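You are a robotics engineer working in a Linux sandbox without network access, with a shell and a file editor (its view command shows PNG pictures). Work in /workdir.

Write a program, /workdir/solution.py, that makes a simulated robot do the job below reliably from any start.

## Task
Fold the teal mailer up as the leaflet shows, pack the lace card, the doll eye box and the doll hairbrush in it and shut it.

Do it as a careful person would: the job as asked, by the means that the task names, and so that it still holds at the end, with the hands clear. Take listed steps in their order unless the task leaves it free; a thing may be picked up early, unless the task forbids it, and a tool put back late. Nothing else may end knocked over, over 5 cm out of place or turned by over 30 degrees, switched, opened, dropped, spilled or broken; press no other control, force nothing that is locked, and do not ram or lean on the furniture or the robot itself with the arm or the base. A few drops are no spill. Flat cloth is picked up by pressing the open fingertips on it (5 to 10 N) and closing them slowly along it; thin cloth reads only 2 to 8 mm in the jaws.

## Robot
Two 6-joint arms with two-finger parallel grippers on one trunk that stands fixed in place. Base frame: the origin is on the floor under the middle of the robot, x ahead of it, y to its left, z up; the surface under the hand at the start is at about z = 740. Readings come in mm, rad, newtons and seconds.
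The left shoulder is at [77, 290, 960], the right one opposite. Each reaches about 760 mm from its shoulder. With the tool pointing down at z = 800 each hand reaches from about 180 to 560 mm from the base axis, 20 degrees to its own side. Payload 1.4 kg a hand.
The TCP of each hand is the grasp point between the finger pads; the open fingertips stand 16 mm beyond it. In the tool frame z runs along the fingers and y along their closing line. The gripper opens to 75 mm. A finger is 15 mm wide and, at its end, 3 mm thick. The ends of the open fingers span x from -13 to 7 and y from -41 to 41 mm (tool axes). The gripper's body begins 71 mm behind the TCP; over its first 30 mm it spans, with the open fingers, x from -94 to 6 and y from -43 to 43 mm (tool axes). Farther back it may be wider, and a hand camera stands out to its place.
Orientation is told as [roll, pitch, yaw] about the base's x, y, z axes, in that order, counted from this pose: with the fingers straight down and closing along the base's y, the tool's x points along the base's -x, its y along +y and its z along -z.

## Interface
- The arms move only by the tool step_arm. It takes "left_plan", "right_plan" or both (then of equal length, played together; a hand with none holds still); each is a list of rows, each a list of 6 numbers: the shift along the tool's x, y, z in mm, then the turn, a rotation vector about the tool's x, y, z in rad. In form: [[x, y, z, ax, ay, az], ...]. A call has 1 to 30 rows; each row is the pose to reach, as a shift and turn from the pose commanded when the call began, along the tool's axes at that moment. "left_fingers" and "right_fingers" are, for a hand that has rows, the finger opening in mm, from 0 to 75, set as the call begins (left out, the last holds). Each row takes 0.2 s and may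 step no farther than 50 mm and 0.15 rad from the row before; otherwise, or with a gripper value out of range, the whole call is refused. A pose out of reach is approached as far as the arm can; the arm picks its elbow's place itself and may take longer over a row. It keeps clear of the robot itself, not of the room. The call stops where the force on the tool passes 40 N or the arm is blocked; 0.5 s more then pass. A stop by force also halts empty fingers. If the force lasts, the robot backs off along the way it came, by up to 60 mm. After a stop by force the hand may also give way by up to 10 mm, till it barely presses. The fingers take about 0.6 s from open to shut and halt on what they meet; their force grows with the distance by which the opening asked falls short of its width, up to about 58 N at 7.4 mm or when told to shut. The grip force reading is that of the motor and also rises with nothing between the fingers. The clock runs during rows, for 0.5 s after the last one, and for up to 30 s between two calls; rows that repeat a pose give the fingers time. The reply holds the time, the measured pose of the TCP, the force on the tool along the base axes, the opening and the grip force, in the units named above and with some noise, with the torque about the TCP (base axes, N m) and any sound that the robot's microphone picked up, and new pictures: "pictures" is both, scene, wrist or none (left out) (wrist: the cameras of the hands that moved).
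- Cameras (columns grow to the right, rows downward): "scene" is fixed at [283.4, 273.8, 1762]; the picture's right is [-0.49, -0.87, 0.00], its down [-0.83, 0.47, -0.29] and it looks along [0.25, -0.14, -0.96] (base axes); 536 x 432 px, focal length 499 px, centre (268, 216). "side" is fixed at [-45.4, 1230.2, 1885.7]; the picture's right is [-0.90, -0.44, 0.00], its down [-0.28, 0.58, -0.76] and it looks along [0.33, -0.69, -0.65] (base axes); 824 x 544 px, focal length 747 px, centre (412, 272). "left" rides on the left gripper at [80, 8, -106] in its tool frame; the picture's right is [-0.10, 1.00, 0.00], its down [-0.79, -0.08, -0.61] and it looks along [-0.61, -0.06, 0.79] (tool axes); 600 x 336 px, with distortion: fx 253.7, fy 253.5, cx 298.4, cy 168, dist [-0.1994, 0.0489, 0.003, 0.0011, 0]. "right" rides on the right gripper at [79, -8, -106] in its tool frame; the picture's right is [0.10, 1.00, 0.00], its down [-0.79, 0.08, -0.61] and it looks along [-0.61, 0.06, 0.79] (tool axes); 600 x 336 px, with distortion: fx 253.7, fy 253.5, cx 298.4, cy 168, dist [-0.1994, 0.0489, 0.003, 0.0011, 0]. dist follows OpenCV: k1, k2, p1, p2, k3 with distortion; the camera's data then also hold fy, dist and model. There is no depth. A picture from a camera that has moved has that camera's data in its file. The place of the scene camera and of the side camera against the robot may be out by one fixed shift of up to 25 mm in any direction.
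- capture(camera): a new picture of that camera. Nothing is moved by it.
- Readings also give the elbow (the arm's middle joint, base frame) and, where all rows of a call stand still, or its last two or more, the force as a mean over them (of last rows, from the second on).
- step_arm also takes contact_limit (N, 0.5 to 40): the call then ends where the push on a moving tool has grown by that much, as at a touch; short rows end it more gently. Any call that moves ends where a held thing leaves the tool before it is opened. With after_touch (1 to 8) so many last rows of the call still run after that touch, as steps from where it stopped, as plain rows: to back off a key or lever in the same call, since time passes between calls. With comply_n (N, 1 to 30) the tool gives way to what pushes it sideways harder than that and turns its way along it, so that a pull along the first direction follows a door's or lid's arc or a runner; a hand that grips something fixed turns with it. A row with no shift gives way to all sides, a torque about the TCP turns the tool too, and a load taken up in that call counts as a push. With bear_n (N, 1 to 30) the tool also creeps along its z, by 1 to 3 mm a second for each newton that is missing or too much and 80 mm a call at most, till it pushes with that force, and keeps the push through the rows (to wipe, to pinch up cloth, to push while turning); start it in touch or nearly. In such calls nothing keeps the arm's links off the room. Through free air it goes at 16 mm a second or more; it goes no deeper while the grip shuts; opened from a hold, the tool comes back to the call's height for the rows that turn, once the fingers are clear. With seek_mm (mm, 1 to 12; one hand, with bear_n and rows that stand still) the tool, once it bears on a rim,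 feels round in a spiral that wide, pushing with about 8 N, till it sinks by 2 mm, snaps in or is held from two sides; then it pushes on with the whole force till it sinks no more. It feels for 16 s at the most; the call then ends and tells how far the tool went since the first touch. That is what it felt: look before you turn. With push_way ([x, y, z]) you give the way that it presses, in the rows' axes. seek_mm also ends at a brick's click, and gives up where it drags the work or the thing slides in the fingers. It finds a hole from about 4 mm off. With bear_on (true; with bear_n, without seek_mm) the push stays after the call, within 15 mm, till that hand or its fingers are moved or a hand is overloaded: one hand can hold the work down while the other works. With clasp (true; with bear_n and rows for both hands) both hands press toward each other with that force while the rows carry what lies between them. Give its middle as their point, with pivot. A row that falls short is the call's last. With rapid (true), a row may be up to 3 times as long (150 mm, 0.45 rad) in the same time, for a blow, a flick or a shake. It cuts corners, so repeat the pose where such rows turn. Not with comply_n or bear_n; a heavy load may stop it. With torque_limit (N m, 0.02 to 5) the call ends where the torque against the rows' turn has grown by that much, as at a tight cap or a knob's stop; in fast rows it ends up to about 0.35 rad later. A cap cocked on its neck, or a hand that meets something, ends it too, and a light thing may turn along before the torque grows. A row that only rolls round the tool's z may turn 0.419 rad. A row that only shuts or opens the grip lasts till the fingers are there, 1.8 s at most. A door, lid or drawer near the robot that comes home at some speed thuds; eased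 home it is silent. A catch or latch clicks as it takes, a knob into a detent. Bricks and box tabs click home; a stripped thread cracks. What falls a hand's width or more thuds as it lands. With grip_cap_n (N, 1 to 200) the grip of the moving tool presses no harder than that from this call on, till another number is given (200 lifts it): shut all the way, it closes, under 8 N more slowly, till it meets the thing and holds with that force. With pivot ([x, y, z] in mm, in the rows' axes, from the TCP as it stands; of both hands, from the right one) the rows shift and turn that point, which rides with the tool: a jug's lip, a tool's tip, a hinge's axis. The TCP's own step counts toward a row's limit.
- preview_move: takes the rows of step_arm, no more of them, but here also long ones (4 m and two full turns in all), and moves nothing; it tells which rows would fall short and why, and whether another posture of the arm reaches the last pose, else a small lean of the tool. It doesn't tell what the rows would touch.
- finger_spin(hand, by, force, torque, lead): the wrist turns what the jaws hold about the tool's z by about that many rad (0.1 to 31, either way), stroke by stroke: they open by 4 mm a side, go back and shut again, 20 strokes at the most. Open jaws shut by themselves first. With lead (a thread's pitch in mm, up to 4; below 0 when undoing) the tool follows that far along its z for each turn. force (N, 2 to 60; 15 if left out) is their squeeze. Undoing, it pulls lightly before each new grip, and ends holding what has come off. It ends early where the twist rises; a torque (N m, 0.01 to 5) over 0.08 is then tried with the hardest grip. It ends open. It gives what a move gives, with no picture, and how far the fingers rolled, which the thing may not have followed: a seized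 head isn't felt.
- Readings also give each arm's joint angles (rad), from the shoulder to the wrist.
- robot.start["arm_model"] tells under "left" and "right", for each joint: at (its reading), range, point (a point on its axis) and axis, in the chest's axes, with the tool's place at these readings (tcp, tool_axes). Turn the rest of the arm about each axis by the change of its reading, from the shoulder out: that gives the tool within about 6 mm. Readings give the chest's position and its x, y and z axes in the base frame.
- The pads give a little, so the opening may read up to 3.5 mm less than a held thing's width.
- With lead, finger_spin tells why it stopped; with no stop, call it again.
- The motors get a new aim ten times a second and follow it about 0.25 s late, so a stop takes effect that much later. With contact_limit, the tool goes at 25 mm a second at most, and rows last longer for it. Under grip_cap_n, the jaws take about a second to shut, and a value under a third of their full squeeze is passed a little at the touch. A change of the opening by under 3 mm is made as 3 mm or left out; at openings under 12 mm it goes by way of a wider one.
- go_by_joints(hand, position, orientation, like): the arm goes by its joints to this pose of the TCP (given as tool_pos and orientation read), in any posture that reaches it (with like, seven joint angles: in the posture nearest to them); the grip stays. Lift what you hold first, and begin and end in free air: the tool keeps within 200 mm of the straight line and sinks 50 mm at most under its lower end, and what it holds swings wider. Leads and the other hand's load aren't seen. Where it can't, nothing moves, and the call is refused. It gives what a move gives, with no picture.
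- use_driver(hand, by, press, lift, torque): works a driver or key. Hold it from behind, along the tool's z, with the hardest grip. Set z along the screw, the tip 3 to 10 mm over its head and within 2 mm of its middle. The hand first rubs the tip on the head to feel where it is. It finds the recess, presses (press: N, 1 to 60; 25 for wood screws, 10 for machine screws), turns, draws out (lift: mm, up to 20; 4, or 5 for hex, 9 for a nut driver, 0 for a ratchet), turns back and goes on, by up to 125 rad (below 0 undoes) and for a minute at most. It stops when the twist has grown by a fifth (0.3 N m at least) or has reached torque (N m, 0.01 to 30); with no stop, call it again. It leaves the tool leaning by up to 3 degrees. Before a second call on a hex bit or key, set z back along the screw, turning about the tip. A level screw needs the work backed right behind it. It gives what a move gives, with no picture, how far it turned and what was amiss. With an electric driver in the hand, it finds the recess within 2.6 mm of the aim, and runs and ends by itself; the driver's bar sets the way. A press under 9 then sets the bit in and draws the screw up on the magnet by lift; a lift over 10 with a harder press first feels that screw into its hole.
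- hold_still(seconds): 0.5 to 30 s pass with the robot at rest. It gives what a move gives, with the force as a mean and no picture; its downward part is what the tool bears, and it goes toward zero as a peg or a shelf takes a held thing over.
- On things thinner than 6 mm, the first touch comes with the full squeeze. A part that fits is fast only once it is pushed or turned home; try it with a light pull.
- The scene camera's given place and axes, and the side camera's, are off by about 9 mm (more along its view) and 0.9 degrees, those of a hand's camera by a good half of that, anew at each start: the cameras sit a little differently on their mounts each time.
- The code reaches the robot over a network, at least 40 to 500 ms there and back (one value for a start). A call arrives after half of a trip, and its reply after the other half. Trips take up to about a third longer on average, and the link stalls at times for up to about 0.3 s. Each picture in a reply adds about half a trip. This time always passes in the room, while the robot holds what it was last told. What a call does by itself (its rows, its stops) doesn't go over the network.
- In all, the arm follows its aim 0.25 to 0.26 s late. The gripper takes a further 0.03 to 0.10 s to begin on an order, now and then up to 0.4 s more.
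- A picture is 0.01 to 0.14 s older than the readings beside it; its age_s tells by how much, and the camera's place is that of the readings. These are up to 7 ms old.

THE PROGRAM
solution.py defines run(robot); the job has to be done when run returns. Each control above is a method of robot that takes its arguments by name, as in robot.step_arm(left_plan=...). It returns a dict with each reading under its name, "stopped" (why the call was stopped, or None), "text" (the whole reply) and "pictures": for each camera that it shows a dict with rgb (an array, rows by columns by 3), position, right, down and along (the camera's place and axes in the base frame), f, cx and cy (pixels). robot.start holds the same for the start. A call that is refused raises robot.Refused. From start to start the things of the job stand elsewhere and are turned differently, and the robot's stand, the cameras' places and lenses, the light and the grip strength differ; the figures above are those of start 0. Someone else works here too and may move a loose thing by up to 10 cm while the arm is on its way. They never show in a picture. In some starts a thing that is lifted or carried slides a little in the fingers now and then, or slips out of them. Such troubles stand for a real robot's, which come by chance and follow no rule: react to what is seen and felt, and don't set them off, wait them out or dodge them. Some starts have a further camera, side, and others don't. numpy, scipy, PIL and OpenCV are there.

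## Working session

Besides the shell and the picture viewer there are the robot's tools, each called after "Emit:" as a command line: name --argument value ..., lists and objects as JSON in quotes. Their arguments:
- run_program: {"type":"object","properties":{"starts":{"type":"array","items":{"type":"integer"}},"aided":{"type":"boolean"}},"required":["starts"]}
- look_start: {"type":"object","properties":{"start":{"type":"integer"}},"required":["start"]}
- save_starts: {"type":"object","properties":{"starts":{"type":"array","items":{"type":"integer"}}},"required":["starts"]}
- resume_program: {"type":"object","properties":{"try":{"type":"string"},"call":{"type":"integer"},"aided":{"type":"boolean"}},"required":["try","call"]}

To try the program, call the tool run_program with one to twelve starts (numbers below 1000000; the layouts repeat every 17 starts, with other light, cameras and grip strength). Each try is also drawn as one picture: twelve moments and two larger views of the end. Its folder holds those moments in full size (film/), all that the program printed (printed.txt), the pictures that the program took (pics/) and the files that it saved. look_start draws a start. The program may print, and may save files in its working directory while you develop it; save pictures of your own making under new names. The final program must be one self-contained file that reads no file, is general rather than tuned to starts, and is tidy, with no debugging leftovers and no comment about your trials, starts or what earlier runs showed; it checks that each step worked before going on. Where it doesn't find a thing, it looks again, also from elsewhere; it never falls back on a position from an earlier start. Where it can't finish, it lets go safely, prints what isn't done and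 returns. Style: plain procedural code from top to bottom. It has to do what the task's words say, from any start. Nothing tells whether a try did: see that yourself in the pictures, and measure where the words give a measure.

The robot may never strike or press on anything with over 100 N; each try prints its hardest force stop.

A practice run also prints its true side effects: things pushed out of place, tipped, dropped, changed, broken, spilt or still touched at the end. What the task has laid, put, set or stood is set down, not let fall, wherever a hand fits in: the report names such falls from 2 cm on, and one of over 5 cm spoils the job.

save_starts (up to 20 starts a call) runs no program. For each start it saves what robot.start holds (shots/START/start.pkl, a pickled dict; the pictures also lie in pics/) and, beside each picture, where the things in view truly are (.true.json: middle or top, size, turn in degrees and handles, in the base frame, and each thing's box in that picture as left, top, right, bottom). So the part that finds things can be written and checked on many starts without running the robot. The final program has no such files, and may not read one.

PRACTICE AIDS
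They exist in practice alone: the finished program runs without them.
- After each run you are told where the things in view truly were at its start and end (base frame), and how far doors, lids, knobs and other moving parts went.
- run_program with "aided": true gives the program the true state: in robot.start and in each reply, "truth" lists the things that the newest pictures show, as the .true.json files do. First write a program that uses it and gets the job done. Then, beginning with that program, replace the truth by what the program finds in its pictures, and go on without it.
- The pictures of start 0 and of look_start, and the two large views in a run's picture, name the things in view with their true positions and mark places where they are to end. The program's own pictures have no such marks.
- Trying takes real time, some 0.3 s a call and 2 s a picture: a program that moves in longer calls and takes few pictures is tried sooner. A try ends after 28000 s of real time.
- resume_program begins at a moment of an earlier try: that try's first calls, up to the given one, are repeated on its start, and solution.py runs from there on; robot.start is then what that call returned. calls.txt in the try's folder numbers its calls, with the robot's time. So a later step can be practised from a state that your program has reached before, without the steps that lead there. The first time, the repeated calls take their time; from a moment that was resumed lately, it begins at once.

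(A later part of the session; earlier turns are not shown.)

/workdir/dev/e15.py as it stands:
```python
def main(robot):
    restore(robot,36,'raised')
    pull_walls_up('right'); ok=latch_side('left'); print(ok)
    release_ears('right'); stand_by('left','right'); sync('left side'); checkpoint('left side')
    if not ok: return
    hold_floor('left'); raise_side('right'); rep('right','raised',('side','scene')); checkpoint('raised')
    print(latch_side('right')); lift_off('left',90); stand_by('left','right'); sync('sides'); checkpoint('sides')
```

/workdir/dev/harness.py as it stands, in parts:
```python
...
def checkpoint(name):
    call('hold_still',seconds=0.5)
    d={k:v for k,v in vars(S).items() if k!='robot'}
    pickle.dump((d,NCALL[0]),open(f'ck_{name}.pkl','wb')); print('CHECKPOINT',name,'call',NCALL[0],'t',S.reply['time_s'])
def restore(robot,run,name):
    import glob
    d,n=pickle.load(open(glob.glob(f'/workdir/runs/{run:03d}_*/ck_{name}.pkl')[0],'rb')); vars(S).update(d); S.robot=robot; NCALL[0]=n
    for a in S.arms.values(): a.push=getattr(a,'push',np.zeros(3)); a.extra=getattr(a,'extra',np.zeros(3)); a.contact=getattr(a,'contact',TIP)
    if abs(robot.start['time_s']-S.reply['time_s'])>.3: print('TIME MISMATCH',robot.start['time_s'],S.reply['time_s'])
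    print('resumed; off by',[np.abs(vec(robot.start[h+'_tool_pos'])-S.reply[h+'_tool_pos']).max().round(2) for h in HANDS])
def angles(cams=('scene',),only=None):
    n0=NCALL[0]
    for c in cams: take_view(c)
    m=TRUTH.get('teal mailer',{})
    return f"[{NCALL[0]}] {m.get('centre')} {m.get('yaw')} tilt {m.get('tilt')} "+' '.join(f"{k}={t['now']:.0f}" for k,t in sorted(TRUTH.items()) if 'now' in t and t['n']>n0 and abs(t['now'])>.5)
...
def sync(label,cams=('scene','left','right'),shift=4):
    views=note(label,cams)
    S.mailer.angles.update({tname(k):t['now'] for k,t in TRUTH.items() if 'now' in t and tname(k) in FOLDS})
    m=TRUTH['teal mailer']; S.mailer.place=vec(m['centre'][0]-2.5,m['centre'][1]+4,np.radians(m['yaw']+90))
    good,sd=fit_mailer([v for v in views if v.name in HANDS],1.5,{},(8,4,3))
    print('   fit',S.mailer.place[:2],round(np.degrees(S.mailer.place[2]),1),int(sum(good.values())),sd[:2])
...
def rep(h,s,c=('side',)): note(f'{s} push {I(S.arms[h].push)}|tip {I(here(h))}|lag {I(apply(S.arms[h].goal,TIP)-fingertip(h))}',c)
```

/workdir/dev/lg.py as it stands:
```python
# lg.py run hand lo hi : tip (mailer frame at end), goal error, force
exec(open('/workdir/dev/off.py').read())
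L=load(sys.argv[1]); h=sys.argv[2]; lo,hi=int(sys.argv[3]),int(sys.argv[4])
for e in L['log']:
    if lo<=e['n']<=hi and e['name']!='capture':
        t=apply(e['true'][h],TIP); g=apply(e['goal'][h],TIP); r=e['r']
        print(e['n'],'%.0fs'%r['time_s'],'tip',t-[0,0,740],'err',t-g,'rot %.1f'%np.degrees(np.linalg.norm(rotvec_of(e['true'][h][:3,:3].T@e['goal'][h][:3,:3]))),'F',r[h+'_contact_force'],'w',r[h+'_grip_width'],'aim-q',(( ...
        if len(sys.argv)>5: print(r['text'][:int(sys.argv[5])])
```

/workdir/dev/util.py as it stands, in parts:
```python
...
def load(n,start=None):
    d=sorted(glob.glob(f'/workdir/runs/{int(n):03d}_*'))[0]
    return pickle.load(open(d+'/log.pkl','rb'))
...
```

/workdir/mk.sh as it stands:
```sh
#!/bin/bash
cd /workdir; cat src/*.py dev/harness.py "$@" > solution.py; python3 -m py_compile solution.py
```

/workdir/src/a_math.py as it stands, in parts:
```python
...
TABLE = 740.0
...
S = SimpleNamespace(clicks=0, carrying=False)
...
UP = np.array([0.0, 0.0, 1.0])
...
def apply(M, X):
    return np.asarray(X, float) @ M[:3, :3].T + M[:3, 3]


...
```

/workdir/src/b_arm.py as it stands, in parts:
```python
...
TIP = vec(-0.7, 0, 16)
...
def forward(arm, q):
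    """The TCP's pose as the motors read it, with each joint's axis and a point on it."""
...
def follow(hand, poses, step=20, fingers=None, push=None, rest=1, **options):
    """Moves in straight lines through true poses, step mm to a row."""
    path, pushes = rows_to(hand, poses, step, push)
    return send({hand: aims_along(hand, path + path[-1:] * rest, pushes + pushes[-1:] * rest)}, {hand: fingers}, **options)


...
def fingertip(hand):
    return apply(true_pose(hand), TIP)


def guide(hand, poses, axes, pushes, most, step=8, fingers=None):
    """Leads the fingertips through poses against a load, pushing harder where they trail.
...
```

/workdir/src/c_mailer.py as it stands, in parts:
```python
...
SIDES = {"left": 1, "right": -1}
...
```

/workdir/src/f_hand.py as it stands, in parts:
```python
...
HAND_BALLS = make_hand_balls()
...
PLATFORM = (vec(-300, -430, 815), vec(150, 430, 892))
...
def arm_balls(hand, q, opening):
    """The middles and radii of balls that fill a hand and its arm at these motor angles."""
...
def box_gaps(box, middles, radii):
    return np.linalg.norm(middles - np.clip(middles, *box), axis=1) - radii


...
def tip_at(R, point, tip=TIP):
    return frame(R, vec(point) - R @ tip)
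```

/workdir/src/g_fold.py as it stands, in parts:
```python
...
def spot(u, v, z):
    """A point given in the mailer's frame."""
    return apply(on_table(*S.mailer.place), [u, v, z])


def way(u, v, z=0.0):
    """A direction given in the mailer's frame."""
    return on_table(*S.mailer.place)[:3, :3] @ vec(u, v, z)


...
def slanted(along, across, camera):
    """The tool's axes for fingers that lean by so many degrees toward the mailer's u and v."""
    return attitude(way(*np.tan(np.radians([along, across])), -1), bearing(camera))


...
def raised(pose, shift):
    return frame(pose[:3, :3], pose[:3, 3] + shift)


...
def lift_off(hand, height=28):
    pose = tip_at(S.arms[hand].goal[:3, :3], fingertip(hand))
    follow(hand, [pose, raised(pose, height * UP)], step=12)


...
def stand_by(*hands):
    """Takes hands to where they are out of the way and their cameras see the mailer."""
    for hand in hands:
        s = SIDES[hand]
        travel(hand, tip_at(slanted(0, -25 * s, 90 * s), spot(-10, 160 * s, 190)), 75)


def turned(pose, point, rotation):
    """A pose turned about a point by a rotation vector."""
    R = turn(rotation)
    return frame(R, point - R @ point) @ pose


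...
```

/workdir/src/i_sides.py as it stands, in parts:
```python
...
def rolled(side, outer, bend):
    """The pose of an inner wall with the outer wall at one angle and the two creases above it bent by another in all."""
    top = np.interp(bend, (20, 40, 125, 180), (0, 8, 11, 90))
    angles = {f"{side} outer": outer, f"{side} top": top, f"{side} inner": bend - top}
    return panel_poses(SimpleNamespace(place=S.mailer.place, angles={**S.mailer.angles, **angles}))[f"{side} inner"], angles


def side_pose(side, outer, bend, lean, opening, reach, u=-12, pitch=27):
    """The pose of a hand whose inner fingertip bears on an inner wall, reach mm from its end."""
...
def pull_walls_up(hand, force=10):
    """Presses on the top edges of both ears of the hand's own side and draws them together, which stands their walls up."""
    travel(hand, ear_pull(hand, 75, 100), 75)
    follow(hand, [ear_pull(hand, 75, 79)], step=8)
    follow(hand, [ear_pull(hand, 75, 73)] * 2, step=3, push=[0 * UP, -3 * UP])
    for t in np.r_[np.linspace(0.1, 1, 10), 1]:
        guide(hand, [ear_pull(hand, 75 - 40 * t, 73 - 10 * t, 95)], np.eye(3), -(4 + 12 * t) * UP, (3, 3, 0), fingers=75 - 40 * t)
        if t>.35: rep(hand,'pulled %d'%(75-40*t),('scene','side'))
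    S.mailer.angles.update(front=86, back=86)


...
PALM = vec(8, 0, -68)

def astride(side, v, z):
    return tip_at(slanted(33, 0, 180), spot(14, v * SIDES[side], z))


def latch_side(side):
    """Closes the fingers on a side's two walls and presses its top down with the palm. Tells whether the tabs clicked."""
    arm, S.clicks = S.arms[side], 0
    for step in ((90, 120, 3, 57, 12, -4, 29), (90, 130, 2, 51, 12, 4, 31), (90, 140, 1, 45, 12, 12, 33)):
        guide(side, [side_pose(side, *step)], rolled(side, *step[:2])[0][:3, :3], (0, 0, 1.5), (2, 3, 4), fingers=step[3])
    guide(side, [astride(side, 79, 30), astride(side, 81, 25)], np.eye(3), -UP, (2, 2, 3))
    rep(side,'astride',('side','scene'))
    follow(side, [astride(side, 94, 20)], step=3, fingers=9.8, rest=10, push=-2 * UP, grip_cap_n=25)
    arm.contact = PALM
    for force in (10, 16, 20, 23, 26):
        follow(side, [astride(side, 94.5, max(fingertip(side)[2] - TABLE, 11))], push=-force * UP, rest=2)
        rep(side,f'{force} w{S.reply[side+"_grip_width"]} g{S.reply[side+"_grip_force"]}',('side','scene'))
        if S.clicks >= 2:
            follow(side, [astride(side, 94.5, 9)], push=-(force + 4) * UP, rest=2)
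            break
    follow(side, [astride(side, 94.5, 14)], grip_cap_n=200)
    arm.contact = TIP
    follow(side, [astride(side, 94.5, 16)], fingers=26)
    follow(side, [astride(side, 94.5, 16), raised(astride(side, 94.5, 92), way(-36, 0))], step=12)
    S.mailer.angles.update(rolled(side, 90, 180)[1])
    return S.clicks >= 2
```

```bash
cd /workdir && cat dev/off.py && cat > tmp/d20.py <<'EOF'
exec(open('/workdir/dev/off.py').read())
L=load(45); vars(S).update(L['S'])
for e in L['log']:
    if e['n'] in(466,469,472,475):
        arm=S.arms['left']; m,r=arm_balls('left',e['aim']['left'],10); g=box_gaps(PLATFORM,m[:-3],r[:-3]); k=g.argmin()
        print(e['n'],g.min().round(),k,len(HAND_BALLS),m[k].round(),forward(arm,e['aim']['left'])[0][:3,3].round(),(e['aim']['left']-e['q']['left']).round(3))
        if e['n']==475: print(e['r']['text'][:1500])
EOF
python3 tmp/d20.py
```

```text
# offline access to the program's code
import sys; sys.path.insert(0,'/workdir/dev')
from util import load,wr,grid,proj,rect
import pickle,glob,copy,time
for _f in sorted(glob.glob('/workdir/src/*.py')): exec(compile(open(_f).read(),_f,'exec'))
np.set_printoptions(precision=1, suppress=True, linewidth=200)
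def nominal():
    d=pickle.load(open('/workdir/shots/0/start.pkl','rb'))
    S.stand=np.zeros(6); S.arms={h:make_arm(d,h) for h in HANDS}; S.obstacles=[]; S.reply=d
    for h in HANDS: S.arms[h].q=posture(h,PARKED[h]); S.arms[h].goal=PARKED[h]
def check(hand,pose,opening,angles=None,label='',skip=(),mate=None):
    """prints reach margin and clearances of a pose"""
    if angles: S.mailer.angles.update(angles)
    arm=S.arms[hand]; q=posture(hand,pose)
    if q is None: print(label,'UNREACHABLE',pose[:3,3],pose[:3,2]*10); return None
    arm.q=q; arm.opening=opening; m,r=arm_balls(hand,q,opening); n=len(HAND_BALLS); body=np.r_[~FINGERTIP,np.ones(len(r)-n,bool)]
    g=panel_gaps(vec(list(panel_poses(S.mailer).values())),m[body],r[body]).min(1); names=list(PANELS)
    o=[i for i in np.argsort(g) if names[i] not in skip][:2]
    mm,mr=arm_balls(other(hand),S.arms[other(hand)].q,S.arms[other(hand)].opening)
    mg=np.minimum(q-arm.limits[:,0],arm.limits[:,1]-q)
    print(label,'q',np.degrees(q).round().astype(int),'lim %d'%np.degrees(mg.min()),'table %d'%(m[body,2]-r[body]-TABLE).min(),'plat %d'%box_gaps(PLATFORM,m[:-3],r[:-3]).min(),'mate %d'%(cdist(m,mm)-r[:,None]-mr).min(),' '.join('%s %d'%(names[i],g[i]) for i in o),'ymin %d'%(m[:n+3,1]-r[:n+3]).min() if hand=='right' else '')
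    return q
def held(name,angles,point,pointing,side):
    m=SimpleNamespace(place=S.mailer.place,angles={**S.mailer.angles,**angles})
    return panel_poses(m)[name]@frame(attitude(vec(pointing),vec(side)),point)
def stats(hand,pose,opening):
    arm=S.arms[hand]; q=posture(hand,pose)
    if q is None: return None
    m,r=arm_balls(hand,q,opening); n=len(HAND_BALLS); body=np.r_[HAND_BALLS[:,2]<-35,np.ones(len(r)-n,bool)]
    return np.degrees(np.minimum(q-arm.limits[:,0],arm.limits[:,1]-q).min()),(m[body,2]-r[body]-TABLE).min(),box_gaps(PLATFORM,m[:-3],r[:-3]).min()
def search(LB,spots,idx,n=3,hand='right',heads=range(30,121,15),leans=(25,38,50,57)):
  for u,v in spots:
    res=[]
    for hd in heads:
     for lean in leans:
      for c in range(0,360,30):
        pose=resting(aimed(hd,lean,c),spot(u,v,CARD)); st=stats(hand,pose,0)
        if st is None or st[0]<15 or st[1]<12 or st[2]<35: continue
        m,r=arm_balls(hand,posture(hand,pose),0); keep=np.r_[~FINGERTIP,np.ones(len(r)-len(FINGERTIP),bool)]
        g=min(panel_gaps(P,m[keep],r[keep])[idx].min() for P,_ in LB); g2=min((cdist(m,lm)-r[:,None]-lr).min() for _,(lm,lr) in LB)
        res.append((int(min(g,g2-5)),u,v,hd,lean,c,np.round(st),int(g),int(g2)))
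    res.sort(key=lambda r:-r[0]); [print(r) for r in res[:n]]
def shot(hand,pose,op=0): return (vec(list(panel_poses(S.mailer).values())),arm_balls(hand,posture(hand,pose),op))
def gaps(shots,skip={}):
    """shots: list of (angles, {hand:(pose,opening)}); returns dict of worst gaps"""
    out={}
    def put(k,v): out[k]=min(out.get(k,999),v)
    names=list(PANELS)
    for ang,hands in shots:
        P=vec(list(panel_poses(SimpleNamespace(place=S.mailer.place,angles={**S.mailer.angles,**ang})).values())); B={}
        G={}
        for h,(pose,op,*push) in hands.items():
            arm=S.arms[h]; key=(h,pose.tobytes(),op)
            if key not in CACHE:
                q=posture(h,pose); CACHE[key]=None if q is None else (q,arm_balls(h,q,op))
                if q is not None: arm.q=q
            if CACHE[key] is None: put(h+' reach',-99); continue
            q,(m,r)=CACHE[key]; B[h]=(m,r); n=len(HAND_BALLS); aim=q
            if push:
                M,ax,pt=forward(arm,q); aim=q+np.cross(ax,apply(M,TIP)-pt)@push[0]/1000/STIFFNESS
                ma,ra=arm_balls(h,aim,op); put(h+' plat aim',box_gaps(PLATFORM,ma[:-3],ra[:-3]).min()-20); put(h+' lim aim',np.degrees(np.minimum(aim-arm.limits[:,0],arm.limits[:,1]-aim).min())+5)
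            G[h]=guarded_balls(h,aim)
            put(h+' lim',np.degrees(np.minimum(q-arm.limits[:,0],arm.limits[:,1]-q).min()))
            body=np.r_[HAND_BALLS[:,2]<-35,np.ones(len(r)-n,bool)]
            put(h+' table',(m[body,2]-r[body]-TABLE).min()); put(h+' plat',box_gaps(PLATFORM,m[:-3],r[:-3]).min()-20)
            g=panel_gaps(P,m,r)
            for i,nm in enumerate(names): put(h+':'+nm,(g[i][body].min()+5 if nm in skip.get(h,()) else g[i].min()))
        if len(B)==2: put('guard',balls_gap(G['left'],G['right'])+5); put('mate',(cdist(B['left'][0],B['right'][0])-B['left'][1][:,None]-B['right'][1]).min())
    return out
CACHE={}
def worst(g,n=5): return ' '.join('%s %d;'%(k,v) for k,v in sorted(g.items(),key=lambda kv:kv[1])[:n])
def climb(f,x,step,n=300,seed=0,lo=None,hi=None):
    rnd=np.random.default_rng(seed); x=vec(x); step=vec(step)
    def sc(x):
        v=vec(list(f(x).values())); return -4*np.log(np.exp(-np.clip(v,-99,200)/4).sum())
    b=sc(x)
    for i in range(n):
        y=x+step*rnd.normal(size=len(x))*(rnd.random(len(x))<.4)*(1-.7*i/n)
        if lo is not None: y=np.clip(y,lo,hi)
        s=sc(y)
        if s>b: x,b=y,s
    CACHE.clear(); return x,b
466 29.0 90 91 [199. 205. 802.] [324. 206. 729.] [-0.   0.1  0.   0.1 -0.  -0. ]
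469 25.0 90 91 [194. 208. 801.] [317. 210. 724.] [-0.   0.1  0.   0.1 -0.  -0. ]
472 23.0 90 91 [192. 207. 798.] [313. 211. 719.] [-0.   0.1  0.1  0.1 -0.  -0. ]
475 10.0 90 91 [175. 216. 796.] [291. 220. 710.] [-0.   0.1  0.1  0.1 -0.  -0. ]
time_s: 719.2
left_tool_pos: [373.8, 185.9, 759.1]
left_orientation: [-0.021, -0.561, 0.065]
left_contact_force: [-1.3, -3.7, 29.9]
left_torque: [0.37, 1.03, 0.32]
left_grip_width: 9.6
left_grip_force: 0.2
left_joint angles: [0.408, 0.391, 0.0, 2.452, -0.218, 1.796, 0.407]
left_elbow: [170.8, 251.8, 1203.9]
left hand out of reach, approached as far as the arm can: row 2 (row 2: the arm would meet the robot's body; short by 9.0 mm and 0.035 rad)
right_tool_pos: [380.0, -5.2, 822.9]
right_orientation: [-0.023, -0.211, 1.649]
right_contact_force: [2.2, -0.2, 14.5]
right_torque: [-0.12, 0.09, -0.02]
right_grip_width: 34.6
right_grip_force: 0.1
right_joint angles: [0.764, 0.709, 0.0, 1.48, 0.801, 1.422, -0.871]
right_elbow: [198.0, -167.0, 1160.9]
left joints allow a turn about the tool's z of: [2.618, -1.745]
chest position: [-0.6, -0.3, 960.0]
chest axes: [[1.0, 0.0, 0.0006], [0.0, 1.0, 0.0003], [-0.0006, -0.0003, 1.0]]
```

```bash
cd /workdir && python3 - <<'EOF'
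p='src/i_sides.py'; s=open(p).read()
s=s.replace('''            follow(side, [astride(side, 94.5, 9)], push=-(force + 4) * UP, rest=2)
''','')
s=s.replace("        if t>.35: rep(hand,'pulled %d'%(75-40*t),('scene','side'))\n","    rep(hand,'pulled',('scene','side'))\n")
s=s.replace("for force in (10, 16, 20, 23, 26):","for force in (10, 18, 23, 26):")
open(p,'w').write(s)
EOF
./mk.sh dev/e15.py
```

```text
(no output)
```

Emit:
resume_program --try "036_start5" --call 419 --aided true

```text
start 5: the program ran to its end; ended at 826 s after 121 calls; force stops 0; side effects: none; picture: runs/046_start5/film.png
truly, at the start (base frame, mm): teal mailer middle [386.0, 19.0, 741.0], turned -92.0 degrees; lace card middle [515.0, -240.0, 748.0], turned 31.0 degrees; teal mailer inside top [390.0, 19.0, 743.0], turned -92.0 degrees; doll eye box middle [673.0, -175.0, 748.0], turned -64.0 degrees; doll hairbrush middle [595.0, -211.0, 748.0], turned -94.0 degrees; teal mailer front wall middle [288.0, 23.0, 741.0], turned to 0.0 degrees (shut 90.0, open 0.0); teal mailer left front ear middle [293.0, 145.0, 741.0], turned to -0.0 degrees (shut 90.0, open 0.0); teal mailer right front ear middle [285.0, -100.0, 741.0], turned to -0.0 degrees (shut 90.0, open 0.0); teal mailer left outer wall middle [391.0, 154.0, 741.0], turned to 0.0 degrees (shut 90.0, open 0.0); teal mailer right outer wall middle [381.0, -116.0, 741.0], turned to -0.0 degrees (shut 90.0, open 0.0); teal mailer left wall top middle [392.0, 194.0, 741.0], turned to 0.0 degrees (shut 90.0, open 0.0); pinned hair strip middle [335.0, -358.0, 756.0], turned 180.0 degrees; teal mailer back wall middle [484.0, 15.0, 741.0], turned to -0.0 degrees (shut 90.0, open 0.0); pinned hair strip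 middle [335.0, -646.0, 756.0], turned 0.0 degrees; teal mailer right wall top middle [379.0, -156.0, 741.0], turned to 0.0 degrees (shut 90.0, open 0.0); teal mailer left inner wall middle [393.0, 233.0, 741.0], turned to 0.0 degrees (shut 90.0, open 0.0)
truly, at the end (base frame, mm): teal mailer middle [379.0, 89.0, 741.0], turned -89.0 degrees; lace card middle [515.0, -240.0, 748.0], turned 31.0 degrees; teal mailer inside top [383.0, 89.0, 743.0], turned -89.0 degrees; doll eye box middle [673.0, -175.0, 748.0], turned -64.0 degrees; doll hairbrush middle [595.0, -211.0, 748.0], turned -94.0 degrees; teal mailer left lid wing middle [435.0, 202.0, 875.0], turned to 21.7 degrees (shut 90.0, open 0.0); teal mailer right lid wing middle [448.0, -24.0, 874.0], turned to 0.0 degrees (shut 90.0, open 0.0); teal mailer right inner wall middle [380.0, -19.0, 813.0], turned to 76.0 degrees (shut 90.0, open 0.0); teal mailer left wall top middle [378.0, 185.0, 815.0], turned to 79.2 degrees (shut 90.0, open 0.0); teal mailer right wall top middle [380.0, -54.0, 802.0], turned to 39.7 degrees (shut 90.0, open 0.0); teal mailer left outer wall middle [377.0, 188.0, 778.0], turned to 89.7 degrees (shut 90.0, open 0.0); teal mailer left inner wall middle [378.0, 181.0, 780.0], turned to 100.1 degrees (shut 90.0, open 0.0); teal mailer left front ear middle [344.0, 184.0, 777.0], turned to 89.6 degrees (shut 90.0, open 0.0); teal mailer right outer wall middle [380.0, -32.0, 770.0], turned to 51.4 degrees (shut 90.0, open 0.0); teal mailer right front ear middle [346.0, -7.0, 777.0], turned to 86.8 degrees (shut 90.0, open 0.0); teal mailer left back ear middle [413.0, 185.0, 778.0], turned to 89.6 degrees (shut 90.0, open 0.0)
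truly, parts that move: teal mailer front wall turns from 90 (shut) to 0 (open) degrees: 0 at the start, 0 to 90 on the way, 89.8 at the end; teal mailer left front ear turns from 90 (shut) to 0 (open) degrees: -0 at the start, -0 to 92.2 on the way, 89.6 at the end; teal mailer right front ear turns from 90 (shut) to 0 (open) degrees: -0 at the start, -0 to 114.6 on the way, 86.8 at the end; teal mailer left outer wall turns from 90 (shut) to 0 (open) degrees: 0 at the start, 0 to 90.9 on the way, 89.7 at the end; teal mailer right outer wall turns from 90 (shut) to 0 (open) degrees: -0 at the start, -0 to 90.4 on the way, 51.4 at the end; teal mailer left wall top turns from 90 (shut) to 0 (open) degrees: 0 at the start, 0 to 81 on the way, 79.2 at the end; teal mailer back wall turns from 90 (shut) to 0 (open) degrees: -0 at the start, -0 to 87.8 on the way, 87.8 at the end; teal mailer right wall top turns from 90 (shut) to 0 (open) degrees: 0 at the start, -0.1 to 72.5 on the way, 39.7 at the end
ing=22 RBear=114 RFear=115 F [ 0  1 -2] [-4 -4  7]
in 87 push 1 1 -8|tip 0 -74 63|lag 0 -13 1 [466] [378.0, 89.0, 741.0] 1 t0 front=90.0 LBear=90 LFear=90 Linner=100 Louter=90 Ltop=79 Lwing=22 RBear=114 RFear=114 F [ 0  2 -2] [-6 -2  8]
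in 84 push 1 -1 -8|tip -0 -74 62|lag 0 -10 1 [469] [378.0, 89.0, 741.0] 1 t0 front=90.0 LBear=90 LFear=90 Linner=100 Louter=90 Ltop=79 Lwing=22 RBear=113 RFear=114 F [ 1  0 -2] [-4  0  9]
in 84 push 2 -1 -8|tip 0 -77 63|lag -0 -7 1 [472] [378.0, 89.0, 741.0] 1 t0 front=89.8 LBear=90 LFear=90 Linner=100 Louter=90 Ltop=79 Lwing=22 RBear=111 RFear=112 F [ 1  1 -2] [-6  0  6]
left side [478] [378.0, 90.0, 741.0] 1 t0 LBear=90 LFear=90 Linner=100 Louter=90 Ltop=79 Lwing=22 RBear=86 RFear=86 Rinner=16 F [-3 -1 -2] [-4 -1 -2]
   fit [374.6  93.4] 0.7 319 [0.5 0.5]
CHECKPOINT left side call 479 t 740.4
raised push 0 -1 0|tip -11 -71 64|lag 0 -1 -1 [508] [379.0, 90.0, 741.0] 1 t0 front=89.7 LBear=90 LFear=90 Linner=100 Louter=90 Ltop=79 RBear=89 RFear=89 Rinner=100 Router=88 Rtop=10 F [ 1  0 16] [-1 -2  2]
CHECKPOINT raised call 509 t 785.2
astride push 1 0 -2|tip 12 -78 23|lag 2 -3 2 [516] [379.0, 90.0, 741.0] 1 t0 front=89.7 LBear=90 LFear=90 Linner=100 Louter=90 Ltop=79 RBear=90 RFear=90 Rinner=137 Router=90 Rtop=8 F [ 0  0 15] [ 2  4 -1]
STOPPED 518 stopped in row 4 (right hand): the held thing left the tool; the commanded pose is now the measured one
10 w9.3 g2.3 push -0 -0 -10|tip 12 -95 14|lag 2 1 5 [521] [379.0, 90.0, 741.0] 1 t0 front=89.8 LBear=90 LFear=90 Linner=100 Louter=90 Ltop=79 RBear=90 RFear=90 Rinner=119 Router=90 Rtop=60 F [-1  0 16] [-1 -1  8]
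18 w9.1 g1.6 push -0 -0 -18|tip 11 -95 13|lag 3 1 1 [524] [379.0, 90.0, 741.0] 1 t0 front=89.8 LBear=90 LFear=90 Linner=100 Louter=90 Ltop=79 RBear=90 RFear=90 Rinner=118 Router=90 Rtop=62 F [-1  1 15] [ 0  3 18]
23 w9.1 g1.6 push -0 -0 -23|tip 9 -97 10|lag 5 3 3 [527] [379.0, 89.0, 741.0] 1 t0 front=89.8 LBear=90 LFear=90 Linner=100 Louter=90 Ltop=79 RBear=90 RFear=90 Rinner=114 Router=90 Rtop=66 F [ 0  1 15] [-2  0 27]
26 w9.1 g2.1 push -0 -0 -26|tip 9 -97 7|lag 5 3 4 [530] [379.0, 89.0, 741.0] 1 t0 front=89.8 LBear=90 LFear=90 Linner=100 Louter=90 Ltop=79 RBear=90 RFear=90 Rinner=108 Router=90 Rtop=72 F [-2  0 16] [-4  0 27]
False
sides [539] [379.0, 89.0, 741.0] 1 t0 LBear=90 LFear=90 Linner=100 Louter=90 Ltop=79 Lwing=22 RFear=87 Rinner=76 Router=51 Rtop=40 F [-1 -1  2] [ 0  1 -2]
   fit [375.1  92.8] 0.7 304 [0.5 0.5]
CHECKPOINT sides call 540 t 826.3
real 101 cpu 4
```

```bash
cd /workdir && head -16 runs/046_start5/printed.txt | cut -c1-200
```

```text
resumed; off by [np.float64(0.0), np.float64(0.1)]
pulled push 1 1 -16|tip -2 -96 64|lag 2 1 1 [435] [378.0, 89.0, 741.0] 1 t0 front=87.1 LBear=90 LFear=90 Linner=105 Louter=90 Ltop=10 Lwing=27 RBear=84 RFear=83 F [0 0 2] [ 2  0 16]
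astride push 1 1 -1|tip 15 80 24|lag -1 1 1 [442] [378.0, 89.0, 741.0] 1 t0 back=84.9 front=87.1 LBear=90 LFear=90 Linner=139 Louter=90 Ltop=8 RBear=83 RFear=83 F [ 0 -2  3] [ 1  0 16]
STOPPED 443 stopped in row 15 (left hand): the held thing left the tool; the commanded pose is now the measured one
STOPPED 445 stopped in row 4 (left hand): the held thing left the tool; the commanded pose is now the measured one
10 w9.8 g1.0 push -0 -0 -10|tip 14 96 15|lag 0 -1 3 [448] [378.0, 89.0, 741.0] 1 t0 back=85.1 LBear=90 LFear=90 Linner=119 Louter=90 Ltop=60 RBear=83 RFear=82 F [0 2 8] [ 0 -1 14]
18 w9.4 g0.0 push -0 -0 -18|tip 13 97 13|lag 1 -3 2 [451] [378.0, 89.0, 741.0] 1 t0 back=85.1 LBear=90 LFear=90 Linner=113 Louter=90 Ltop=66 RBear=83 RFear=83 F [ 0 -1 19] [ 1 -1 15]
  SOUND 452 heard: click, click
23 w9.6 g1.2 push -0 -0 -23|tip 11 96 11|lag 3 -1 2 [454] [378.0, 89.0, 741.0] 1 t0 back=85.2 LBear=90 LFear=90 Linner=100 Louter=90 Ltop=81 RBear=83 RFear=83 F [-3  1 23] [ 0  0 15]
True
in 95 push 1 3 -8|tip -1 -89 64|lag 1 -6 -1 [460] [378.0, 89.0, 741.0] 1 t0 front=89.0 LBear=90 LFear=90 Linner=100 Louter=90 Ltop=80 Lwing=22 RBear=110 RFear=110 F [ 1  1 -3] [-3 -2 10]
in 91 push 1 2 -8|tip -1 -73 62|lag 1 -18 1 [463] [378.0, 89.0, 741.0] 1 t0 front=90.0 LBear=90 LFear=90 Linner=100 Louter=90 Ltop=79 Lwing=22 RBear=114 RFear=115 F [ 0  1 -2] [-4 -4  7]
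in 87 push 1 1 -8|tip 0 -74 63|lag 0 -13 1 [466] [378.0, 89.0, 741.0] 1 t0 front=90.0 LBear=90 LFear=90 Linner=100 Louter=90 Ltop=79 Lwing=22 RBear=114 RFear=114 F [ 0  2 -2] [-6 -2  8]
in 84 push 1 -1 -8|tip -0 -74 62|lag 0 -10 1 [469] [378.0, 89.0, 741.0] 1 t0 front=90.0 LBear=90 LFear=90 Linner=100 Louter=90 Ltop=79 Lwing=22 RBear=113 RFear=114 F [ 1  0 -2] [-4  0  9]
in 84 push 2 -1 -8|tip 0 -77 63|lag -0 -7 1 [472] [378.0, 89.0, 741.0] 1 t0 front=89.8 LBear=90 LFear=90 Linner=100 Louter=90 Ltop=79 Lwing=22 RBear=111 RFear=112 F [ 1  1 -2] [-6  0  6]
left side [478] [378.0, 90.0, 741.0] 1 t0 LBear=90 LFear=90 Linner=100 Louter=90 Ltop=79 Lwing=22 RBear=86 RFear=86 Rinner=16 F [-3 -1 -2] [-4 -1 -2]
```

```bash
cd /workdir && tail -25 runs/039_start5/calls.txt | cut -c1-200; grep -n "fingers=" runs/039_start5/*.py 2>/dev/null | tail -5; ls runs/039_start5; python3 dev/lg.py 46 right 514 531 | cut -c1-170
```

```text
433 690.0 s capture
434 691.2 s hold_still
435 692.2 s step_arm
436 693.2 s step_arm
437 694.2 s step_arm
438 695.0 s step_arm
439 695.8 s step_arm
440 700.1 s step_arm
441 700.2 s capture
442 701.4 s hold_still
443 702.9 s step_arm
444 703.0 s capture
445 704.5 s step_arm
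446 704.6 s capture
447 705.9 s step_arm
448 706.0 s capture
449 707.2 s step_arm
450 707.4 s capture
451 708.5 s step_arm
452 708.6 s capture
453 709.6 s step_arm
454 709.7 s capture
455 710.9 s hold_still
456 712.8 s step_arm
457 712.9 s capture
1164:        guide(side, [side_pose(side, outer, bend, lean, opening, reach)], rolled(side, outer, bend)[0][:3, :3], push, most, fingers=opening)
1184:        follow(hand, [ear_pull(hand, opening, height)], fingers=opening, push=-7 * UP)
1245:        guide(h,[side_pose(h,*st,u,p)],rolled(h,*st[:2])[0][:3,:3],(0,0,1.5),(2,3,4),fingers=st[3])
1248:    follow(h,[at(94,19)],step=3,fingers=12,rest=10,grip_cap_n=25,push=-2*UP); R('shut')
1254:    follow(h,[S.arms[h].goal],fingers=0,rest=5,push=-28*UP); R('squeezed')
calls.txt
ck_pressed.pkl
ck_shut.pkl
film
film.png
log.pkl
pics
printed.txt
solution.py
514 791s tip [388.   15.6  23.4] err [-1.7  3.1 -1.6] rot 0.7 F [1.9, 4.0, -1.2] w 43.8 aim-q [ -8 -11  13  -9  12  -9] 
517 795s tip [388.5   0.   19. ] err [-1.3  0.5 -1. ] rot 0.5 F [1.0, 1.1, 1.1] w 10.4 aim-q [-4 -2  7 18 -8 -3] 
518 797s tip [388.9  -0.4  16.5] err [-0.9  0.5 -2.5] rot 0.3 F [-0.7, 0.2, 1.1] w 9.6 aim-q [-8 55 19 46 -3  5] stopped in row 4 (right hand): the held thing left the to
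519 798s tip [388.1  -1.6  14.2] err [-1.7 -0.7 -4.9] rot 0.6 F [-1.1, -0.6, 8.4] w 9.3 aim-q [-6 50 20 44 -1  3] 
522 800s tip [387.   -1.5  12.8] err [-2.8 -0.5 -1.4] rot 0.6 F [-0.2, 3.1, 18.3] w 9.1 aim-q [ -7  84  63  46 -22 -10] 
525 802s tip [385.1  -3.5  10.1] err [-4.8 -2.5 -2.7] rot 1.0 F [-2.3, 0.5, 26.9] w 9.1 aim-q [ -8 125  72  63 -17  -8] 
528 804s tip [384.4  -3.9   6.8] err [-5.4 -2.9 -4.2] rot 1.4 F [-4.4, -0.1, 26.9] w 9.1 aim-q [ -8 134  60  68 -22  -8] 
531 807s tip [389.1  -1.9  13.6] err [-0.7 -1.  -0.4] rot 0.5 F [-0.3, 1.2, 0.0] w 9.3 aim-q [ -2 -15  -5 -18   3  -5] 
```

```bash
cd /workdir && python3 - <<'EOF'
p='src/i_sides.py'; s=open(p).read()
s=s.replace("fingers=9.8, rest=10","fingers=11, rest=10").replace("for force in (10, 18, 23, 26):","for force in (10, 16, 20, 23, 26):")
open(p,'w').write(s)
EOF
cat > dev/e15.py <<'EOF'
def main(robot):
    restore(robot,46,'raised')
    print(latch_side('right')); lift_off('left',90); stand_by('left','right'); sync('sides'); checkpoint('sides')
EOF
./mk.sh dev/e15.py
```

```text
(no output)
```

Emit:
resume_program --try "046_start5" --call 509 --aided true

```text
start 5: the program ran to its end; ended at 829 s after 34 calls; force stops 0; side effects: none; picture: runs/047_start5/film.png
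truly, at the start (base frame, mm): teal mailer middle [386.0, 19.0, 741.0], turned -92.0 degrees; lace card middle [515.0, -240.0, 748.0], turned 31.0 degrees; teal mailer inside top [390.0, 19.0, 743.0], turned -92.0 degrees; doll eye box middle [673.0, -175.0, 748.0], turned -64.0 degrees; doll hairbrush middle [595.0, -211.0, 748.0], turned -94.0 degrees; teal mailer front wall middle [288.0, 23.0, 741.0], turned to 0.0 degrees (shut 90.0, open 0.0); teal mailer left front ear middle [293.0, 145.0, 741.0], turned to -0.0 degrees (shut 90.0, open 0.0); teal mailer right front ear middle [285.0, -100.0, 741.0], turned to -0.0 degrees (shut 90.0, open 0.0); teal mailer left outer wall middle [391.0, 154.0, 741.0], turned to 0.0 degrees (shut 90.0, open 0.0); teal mailer right outer wall middle [381.0, -116.0, 741.0], turned to -0.0 degrees (shut 90.0, open 0.0); teal mailer left wall top middle [392.0, 194.0, 741.0], turned to 0.0 degrees (shut 90.0, open 0.0); pinned hair strip middle [335.0, -358.0, 756.0], turned 180.0 degrees; teal mailer back wall middle [484.0, 15.0, 741.0], turned to -0.0 degrees (shut 90.0, open 0.0); pinned hair strip middle [335.0, -646.0, 756.0], turned 0.0 degrees; teal mailer right wall top middle [379.0, -156.0, 741.0], turned to 0.0 degrees (shut 90.0, open 0.0); teal mailer left inner wall middle [393.0, 233.0, 741.0], turned to 0.0 degrees (shut 90.0, open 0.0)
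truly, at the end (base frame, mm): teal mailer middle [379.0, 90.0, 741.0], turned -89.0 degrees; lace card middle [515.0, -240.0, 748.0], turned 31.0 degrees; teal mailer inside top [383.0, 90.0, 743.0], turned -89.0 degrees; doll eye box middle [673.0, -175.0, 748.0], turned -64.0 degrees; doll hairbrush middle [595.0, -211.0, 748.0], turned -94.0 degrees; teal mailer left lid wing middle [436.0, 202.0, 875.0], turned to 21.7 degrees (shut 90.0, open 0.0); teal mailer right lid wing middle [448.0, -24.0, 874.0], turned to 0.0 degrees (shut 90.0, open 0.0); teal mailer right inner wall middle [380.0, -19.0, 813.0], turned to 77.6 degrees (shut 90.0, open 0.0); teal mailer left wall top middle [378.0, 185.0, 815.0], turned to 79.2 degrees (shut 90.0, open 0.0); teal mailer right wall top middle [380.0, -54.0, 802.0], turned to 38.2 degrees (shut 90.0, open 0.0); teal mailer left outer wall middle [378.0, 188.0, 778.0], turned to 89.7 degrees (shut 90.0, open 0.0); teal mailer left inner wall middle [378.0, 181.0, 780.0], turned to 100.1 degrees (shut 90.0, open 0.0); teal mailer left front ear middle [344.0, 184.0, 777.0], turned to 89.6 degrees (shut 90.0, open 0.0); teal mailer right outer wall middle [380.0, -32.0, 770.0], turned to 51.3 degrees (shut 90.0, open 0.0); teal mailer left back ear middle [413.0, 185.0, 778.0], turned to 89.6 degrees (shut 90.0, open 0.0); teal mailer right front ear middle [346.0, -7.0, 777.0], turned to 86.8 degrees (shut 90.0, open 0.0)
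truly, parts that move: teal mailer front wall turns from 90 (shut) to 0 (open) degrees: 0 at the start, 0 to 90 on the way, 89.8 at the end; teal mailer left front ear turns from 90 (shut) to 0 (open) degrees: -0 at the start, -0 to 92.2 on the way, 89.6 at the end; teal mailer right front ear turns from 90 (shut) to 0 (open) degrees: -0 at the start, -0 to 114.6 on the way, 86.8 at the end; teal mailer left outer wall turns from 90 (shut) to 0 (open) degrees: 0 at the start, 0 to 90.9 on the way, 89.7 at the end; teal mailer right outer wall turns from 90 (shut) to 0 (open) degrees: -0 at the start, -0 to 90.4 on the way, 51.3 at the end; teal mailer left wall top turns from 90 (shut) to 0 (open) degrees: 0 at the start, 0 to 81 on the way, 79.2 at the end; teal mailer back wall turns from 90 (shut) to 0 (open) degrees: -0 at the start, -0 to 87.8 on the way, 87.8 at the end; teal mailer right wall top turns from 90 (shut) to 0 (open) degrees: 0 at the start, -0.1 to 69.3 on the way, 38.2 at the end
resumed; off by [np.float64(0.1), np.float64(0.2)]
astride push 1 0 -2|tip 13 -77 23|lag 1 -4 2 [516] [379.0, 90.0, 741.0] 1 t0 front=89.7 LBear=90 LFear=90 Linner=100 Louter=90 Ltop=79 RBear=90 RFear=90 Rinner=137 Router=89 Rtop=8 F [ 0  0 14] [1 4 0]
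STOPPED 517 stopped in row 15 (right hand): the held thing left the tool; the commanded pose is now the measured one
10 w10.9 g1.6 push -0 -0 -10|tip 12 -94 14|lag 2 -0 4 [521] [379.0, 90.0, 741.0] 1 t0 front=89.8 LBear=90 LFear=90 Linner=100 Louter=90 Ltop=79 RBear=90 RFear=90 Rinner=120 Router=90 Rtop=58 F [ 0  0 15] [-2 -3 10]
16 w10.6 g0.1 push -0 -0 -16|tip 11 -94 13|lag 3 -0 1 [524] [379.0, 90.0, 741.0] 1 t0 front=89.8 LBear=90 LFear=90 Linner=100 Louter=90 Ltop=79 RBear=90 RFear=90 Rinner=118 Router=90 Rtop=61 F [ 0 -1 14] [-2  2 18]
20 w10.6 g0.0 push -0 -0 -20|tip 10 -96 11|lag 4 2 2 [527] [379.0, 90.0, 741.0] 1 t0 front=89.8 LBear=90 LFear=90 Linner=100 Louter=90 Ltop=79 RBear=90 RFear=90 Rinner=114 Router=90 Rtop=64 F [-1  1 15] [ 0  2 23]
23 w10.7 g0.9 push -0 -0 -23|tip 11 -95 11|lag 3 1 -0 [530] [379.0, 90.0, 741.0] 1 t0 front=89.8 LBear=90 LFear=90 Linner=100 Louter=90 Ltop=79 RBear=90 RFear=90 Rinner=110 Router=90 Rtop=69 F [ 1  0 15] [-5 -2 26]
26 w10.6 g0.1 push -0 -0 -26|tip 7 -97 6|lag 7 3 5 [533] [379.0, 90.0, 741.0] 1 t0 front=89.8 LBear=90 LFear=90 Linner=100 Louter=90 Ltop=79 RBear=90 RFear=90 Rinner=110 Router=90 Rtop=69 F [ 0  0 16] [-1  1 29]
False
sides [542] [379.0, 90.0, 741.0] 1 t0 LBear=90 LFear=90 Linner=100 Louter=90 Ltop=79 Lwing=22 RFear=87 Rinner=78 Router=51 Rtop=38 F [0 0 1] [ 0  0 -1]
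   fit [375.9  92.5] 0.5 295 [0.5 0.5]
CHECKPOINT sides call 543 t 829.2
real 34 cpu 2
```

```bash
cd /workdir && python3 - <<'EOF'
p='src/i_sides.py'; s=open(p).read()
a=s.index('def astride'); 
s=s[:a]+'''def astride(side, v, z, roll=0.0):
    """The pose of a hand astride a side wall; a roll (degrees) about its palm takes the fingertips outward."""
    pose = tip_at(slanted(33, 0, 180), spot(14, v * SIDES[side], z))
    return turned(pose, apply(pose, PALM), way(np.radians(roll) * SIDES[side], 0))


def latch_side(side):
    """Closes the fingers on a side's two walls and presses its top down with the palm. Tells whether the tabs clicked."""
    arm, S.clicks = S.arms[side], 0
    for step in ((90, 120, 3, 57, 12, -4, 29), (90, 130, 2, 51, 12, 4, 31), (90, 140, 1, 45, 12, 12, 33)):
        guide(side, [side_pose(side, *step)], rolled(side, *step[:2])[0][:3, :3], (0, 0, 1.5), (2, 3, 4), fingers=step[3])
    guide(side, [astride(side, 79, 30), astride(side, 81, 25)], np.eye(3), -UP, (2, 2, 3))
    rep(side,'astride',('side','scene'))
    follow(side, [astride(side, 94, 20)], step=3, fingers=9.5, rest=10, push=-2 * UP, grip_cap_n=25)
    arm.contact = PALM
    for force, roll, opening in ((10, 0, None), (16, 4, None), (16, 4, 13), (20, 4, None), (23, 4, None), (26, 4, None)):
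        follow(side, [astride(side, 94.5, max(fingertip(side)[2] - TABLE, 11), roll)], fingers=opening, push=-force * UP, rest=3)
        rep(side,f'{force} w{S.reply[side+"_grip_width"]} g{S.reply[side+"_grip_force"]}',('side','scene'))
    follow(side, [astride(side, 94.5, 14)], grip_cap_n=200)
    arm.contact = TIP
    follow(side, [astride(side, 94.5, 16)], fingers=26)
    follow(side, [astride(side, 94.5, 16), raised(astride(side, 94.5, 92), way(-36, 0))], step=12)
    S.mailer.angles.update(rolled(side, 90, 180)[1])
    return S.clicks >= 2
'''
open(p,'w').write(s)
EOF
./mk.sh dev/e15.py
```

```text
(no output)
```

Emit:
resume_program --try "046_start5" --call 509 --aided true

```text
start 5: the program ran to its end; ended at 831 s after 37 calls; force stops 0; side effects: none; picture: runs/048_start5/film.png
truly, at the start (base frame, mm): teal mailer middle [386.0, 19.0, 741.0], turned -92.0 degrees; lace card middle [515.0, -240.0, 748.0], turned 31.0 degrees; teal mailer inside top [390.0, 19.0, 743.0], turned -92.0 degrees; doll eye box middle [673.0, -175.0, 748.0], turned -64.0 degrees; doll hairbrush middle [595.0, -211.0, 748.0], turned -94.0 degrees; teal mailer front wall middle [288.0, 23.0, 741.0], turned to 0.0 degrees (shut 90.0, open 0.0); teal mailer left front ear middle [293.0, 145.0, 741.0], turned to -0.0 degrees (shut 90.0, open 0.0); teal mailer right front ear middle [285.0, -100.0, 741.0], turned to -0.0 degrees (shut 90.0, open 0.0); teal mailer left outer wall middle [391.0, 154.0, 741.0], turned to 0.0 degrees (shut 90.0, open 0.0); teal mailer right outer wall middle [381.0, -116.0, 741.0], turned to -0.0 degrees (shut 90.0, open 0.0); teal mailer left wall top middle [392.0, 194.0, 741.0], turned to 0.0 degrees (shut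 90.0, open 0.0); pinned hair strip middle [335.0, -358.0, 756.0], turned 180.0 degrees; teal mailer back wall middle [484.0, 15.0, 741.0], turned to -0.0 degrees (shut 90.0, open 0.0); pinned hair strip middle [335.0, -646.0, 756.0], turned 0.0 degrees; teal mailer right wall top middle [379.0, -156.0, 741.0], turned to 0.0 degrees (shut 90.0, open 0.0); teal mailer left inner wall middle [393.0, 233.0, 741.0], turned to 0.0 degrees (shut 90.0, open 0.0)
truly, at the end (base frame, mm): teal mailer middle [379.0, 90.0, 741.0], turned -89.0 degrees; lace card middle [515.0, -240.0, 748.0], turned 31.0 degrees; teal mailer inside top [383.0, 90.0, 743.0], turned -89.0 degrees; doll eye box middle [673.0, -175.0, 748.0], turned -64.0 degrees; doll hairbrush middle [595.0, -211.0, 748.0], turned -94.0 degrees; teal mailer left lid wing middle [433.0, 203.0, 875.0], turned to 21.7 degrees (shut 90.0, open 0.0); teal mailer right lid wing middle [446.0, -24.0, 874.0], turned to 0.0 degrees (shut 90.0, open 0.0); teal mailer left wall top middle [378.0, 185.0, 815.0], turned to 79.2 degrees (shut 90.0, open 0.0); teal mailer right wall top middle [380.0, -6.0, 814.0], turned to 93.0 degrees (shut 90.0, open 0.0); teal mailer left outer wall middle [378.0, 188.0, 778.0], turned to 89.7 degrees (shut 90.0, open 0.0); teal mailer left inner wall middle [378.0, 181.0, 780.0], turned to 100.2 degrees (shut 90.0, open 0.0); teal mailer left front ear middle [344.0, 184.0, 777.0], turned to 89.6 degrees (shut 90.0, open 0.0); teal mailer right outer wall middle [380.0, -9.0, 778.0], turned to 89.6 degrees (shut 90.0, open 0.0); teal mailer right inner wall middle [380.0, -2.0, 778.0], turned to 86.4 degrees (shut 90.0, open 0.0); teal mailer right front ear middle [346.0, -6.0, 777.0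], turned to 89.6 degrees (shut 90.0, open 0.0); teal mailer left back ear middle [412.0, 185.0, 777.0], turned to 89.6 degrees (shut 90.0, open 0.0)
truly, parts that move: teal mailer front wall turns from 90 (shut) to 0 (open) degrees: 0 at the start, 0 to 89.8 on the way, 89.8 at the end; teal mailer left front ear turns from 90 (shut) to 0 (open) degrees: -0 at the start, -0 to 89.6 on the way, 89.6 at the end; teal mailer right front ear turns from 90 (shut) to 0 (open) degrees: -0 at the start, -0 to 90 on the way, 89.6 at the end; teal mailer left outer wall turns from 90 (shut) to 0 (open) degrees: 0 at the start, 0 to 89.7 on the way, 89.7 at the end; teal mailer right outer wall turns from 90 (shut) to 0 (open) degrees: -0 at the start, -0 to 90.4 on the way, 89.6 at the end; teal mailer left wall top turns from 90 (shut) to 0 (open) degrees: 0 at the start, 0 to 79.3 on the way, 79.2 at the end; teal mailer back wall turns from 90 (shut) to 0 (open) degrees: -0 at the start, -0 to 88.9 on the way, 88.9 at the end; teal mailer right wall top turns from 90 (shut) to 0 (open) degrees: 0 at the start, 0 to 93.5 on the way, 93 at the end
resumed; off by [np.float64(0.1), np.float64(0.2)]
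astride push 1 0 -2|tip 12 -77 24|lag 2 -4 1 [516] [379.0, 90.0, 741.0] 1 t0 back=87.7 front=89.7 LFear=90 Linner=100 Louter=90 Ltop=79 RBear=90 RFear=90 Rinner=136 Router=89 Rtop=8 F [ 1  0 16] [1 3 1]
STOPPED 518 stopped in row 7 (right hand): the held thing left the tool; the commanded pose is now the measured one
10 w9.4 g1.7 push -0 -0 -10|tip 12 -95 14|lag 2 0 5 [521] [379.0, 90.0, 741.0] 1 t0 back=87.8 front=89.8 LFear=90 Linner=100 Louter=90 Ltop=79 RBear=90 RFear=90 Rinner=120 Router=90 Rtop=60 F [-1  0 14] [-1  1  8]
  SOUND 522 heard: click, click
16 w10.1 g6.2 push -0 -0 -16|tip 11 -95 11|lag 3 -4 4 [524] [379.0, 90.0, 741.0] 1 t0 back=87.8 front=89.8 LFear=90 Linner=100 Louter=90 Ltop=79 RBear=90 RFear=90 Rinner=100 Router=90 Rtop=80 F [ 0  0 16] [-1 -3 16]
16 w13.1 g0.1 push -0 -0 -16|tip 11 -94 10|lag 3 -5 1 [527] [379.0, 90.0, 741.0] 1 t0 back=87.8 front=89.8 LFear=90 Linner=100 Louter=90 Ltop=79 RBear=90 RFear=90 Rinner=100 Router=90 Rtop=81 F [ 0  0 15] [-1  2 20]
20 w13.1 g0.2 push -0 -0 -20|tip 10 -96 9|lag 4 -3 2 [530] [379.0, 90.0, 741.0] 1 t0 back=87.9 front=89.8 LFear=90 Linner=100 Louter=90 Ltop=79 RBear=90 RFear=90 Rinner=94 Router=90 Rtop=87 F [ 0  0 16] [-1  3 22]
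23 w13.1 g0.0 push -0 -0 -23|tip 11 -96 9|lag 3 -3 3 [533] [379.0, 90.0, 741.0] 1 t0 back=87.9 front=89.8 LFear=90 Linner=100 Louter=90 Ltop=79 RBear=90 RFear=90 Rinner=87 Router=90 Rtop=94 F [ 0 -1 16] [-2 -1 23]
26 w13.0 g0.2 push -0 -0 -26|tip 9 -97 7|lag 5 -2 4 [536] [379.0, 90.0, 741.0] 1 t0 back=87.9 front=89.8 LFear=90 Linner=100 Louter=90 Ltop=79 RBear=90 RFear=90 Rinner=87 Router=90 Rtop=94 F [ 0  0 16] [-1  4 24]
True
sides [545] [379.0, 90.0, 741.0] 1 t0 LBear=90 LFear=90 Linner=100 Louter=90 Ltop=79 Lwing=22 RBear=90 RFear=90 Rinner=86 Router=90 Rtop=93 F [0 0 1] [ 0  0 -1]
   fit [375.2  93. ] 0.7 286 [0.5 0.5]
CHECKPOINT sides call 546 t 830.8
real 37 cpu 2
```

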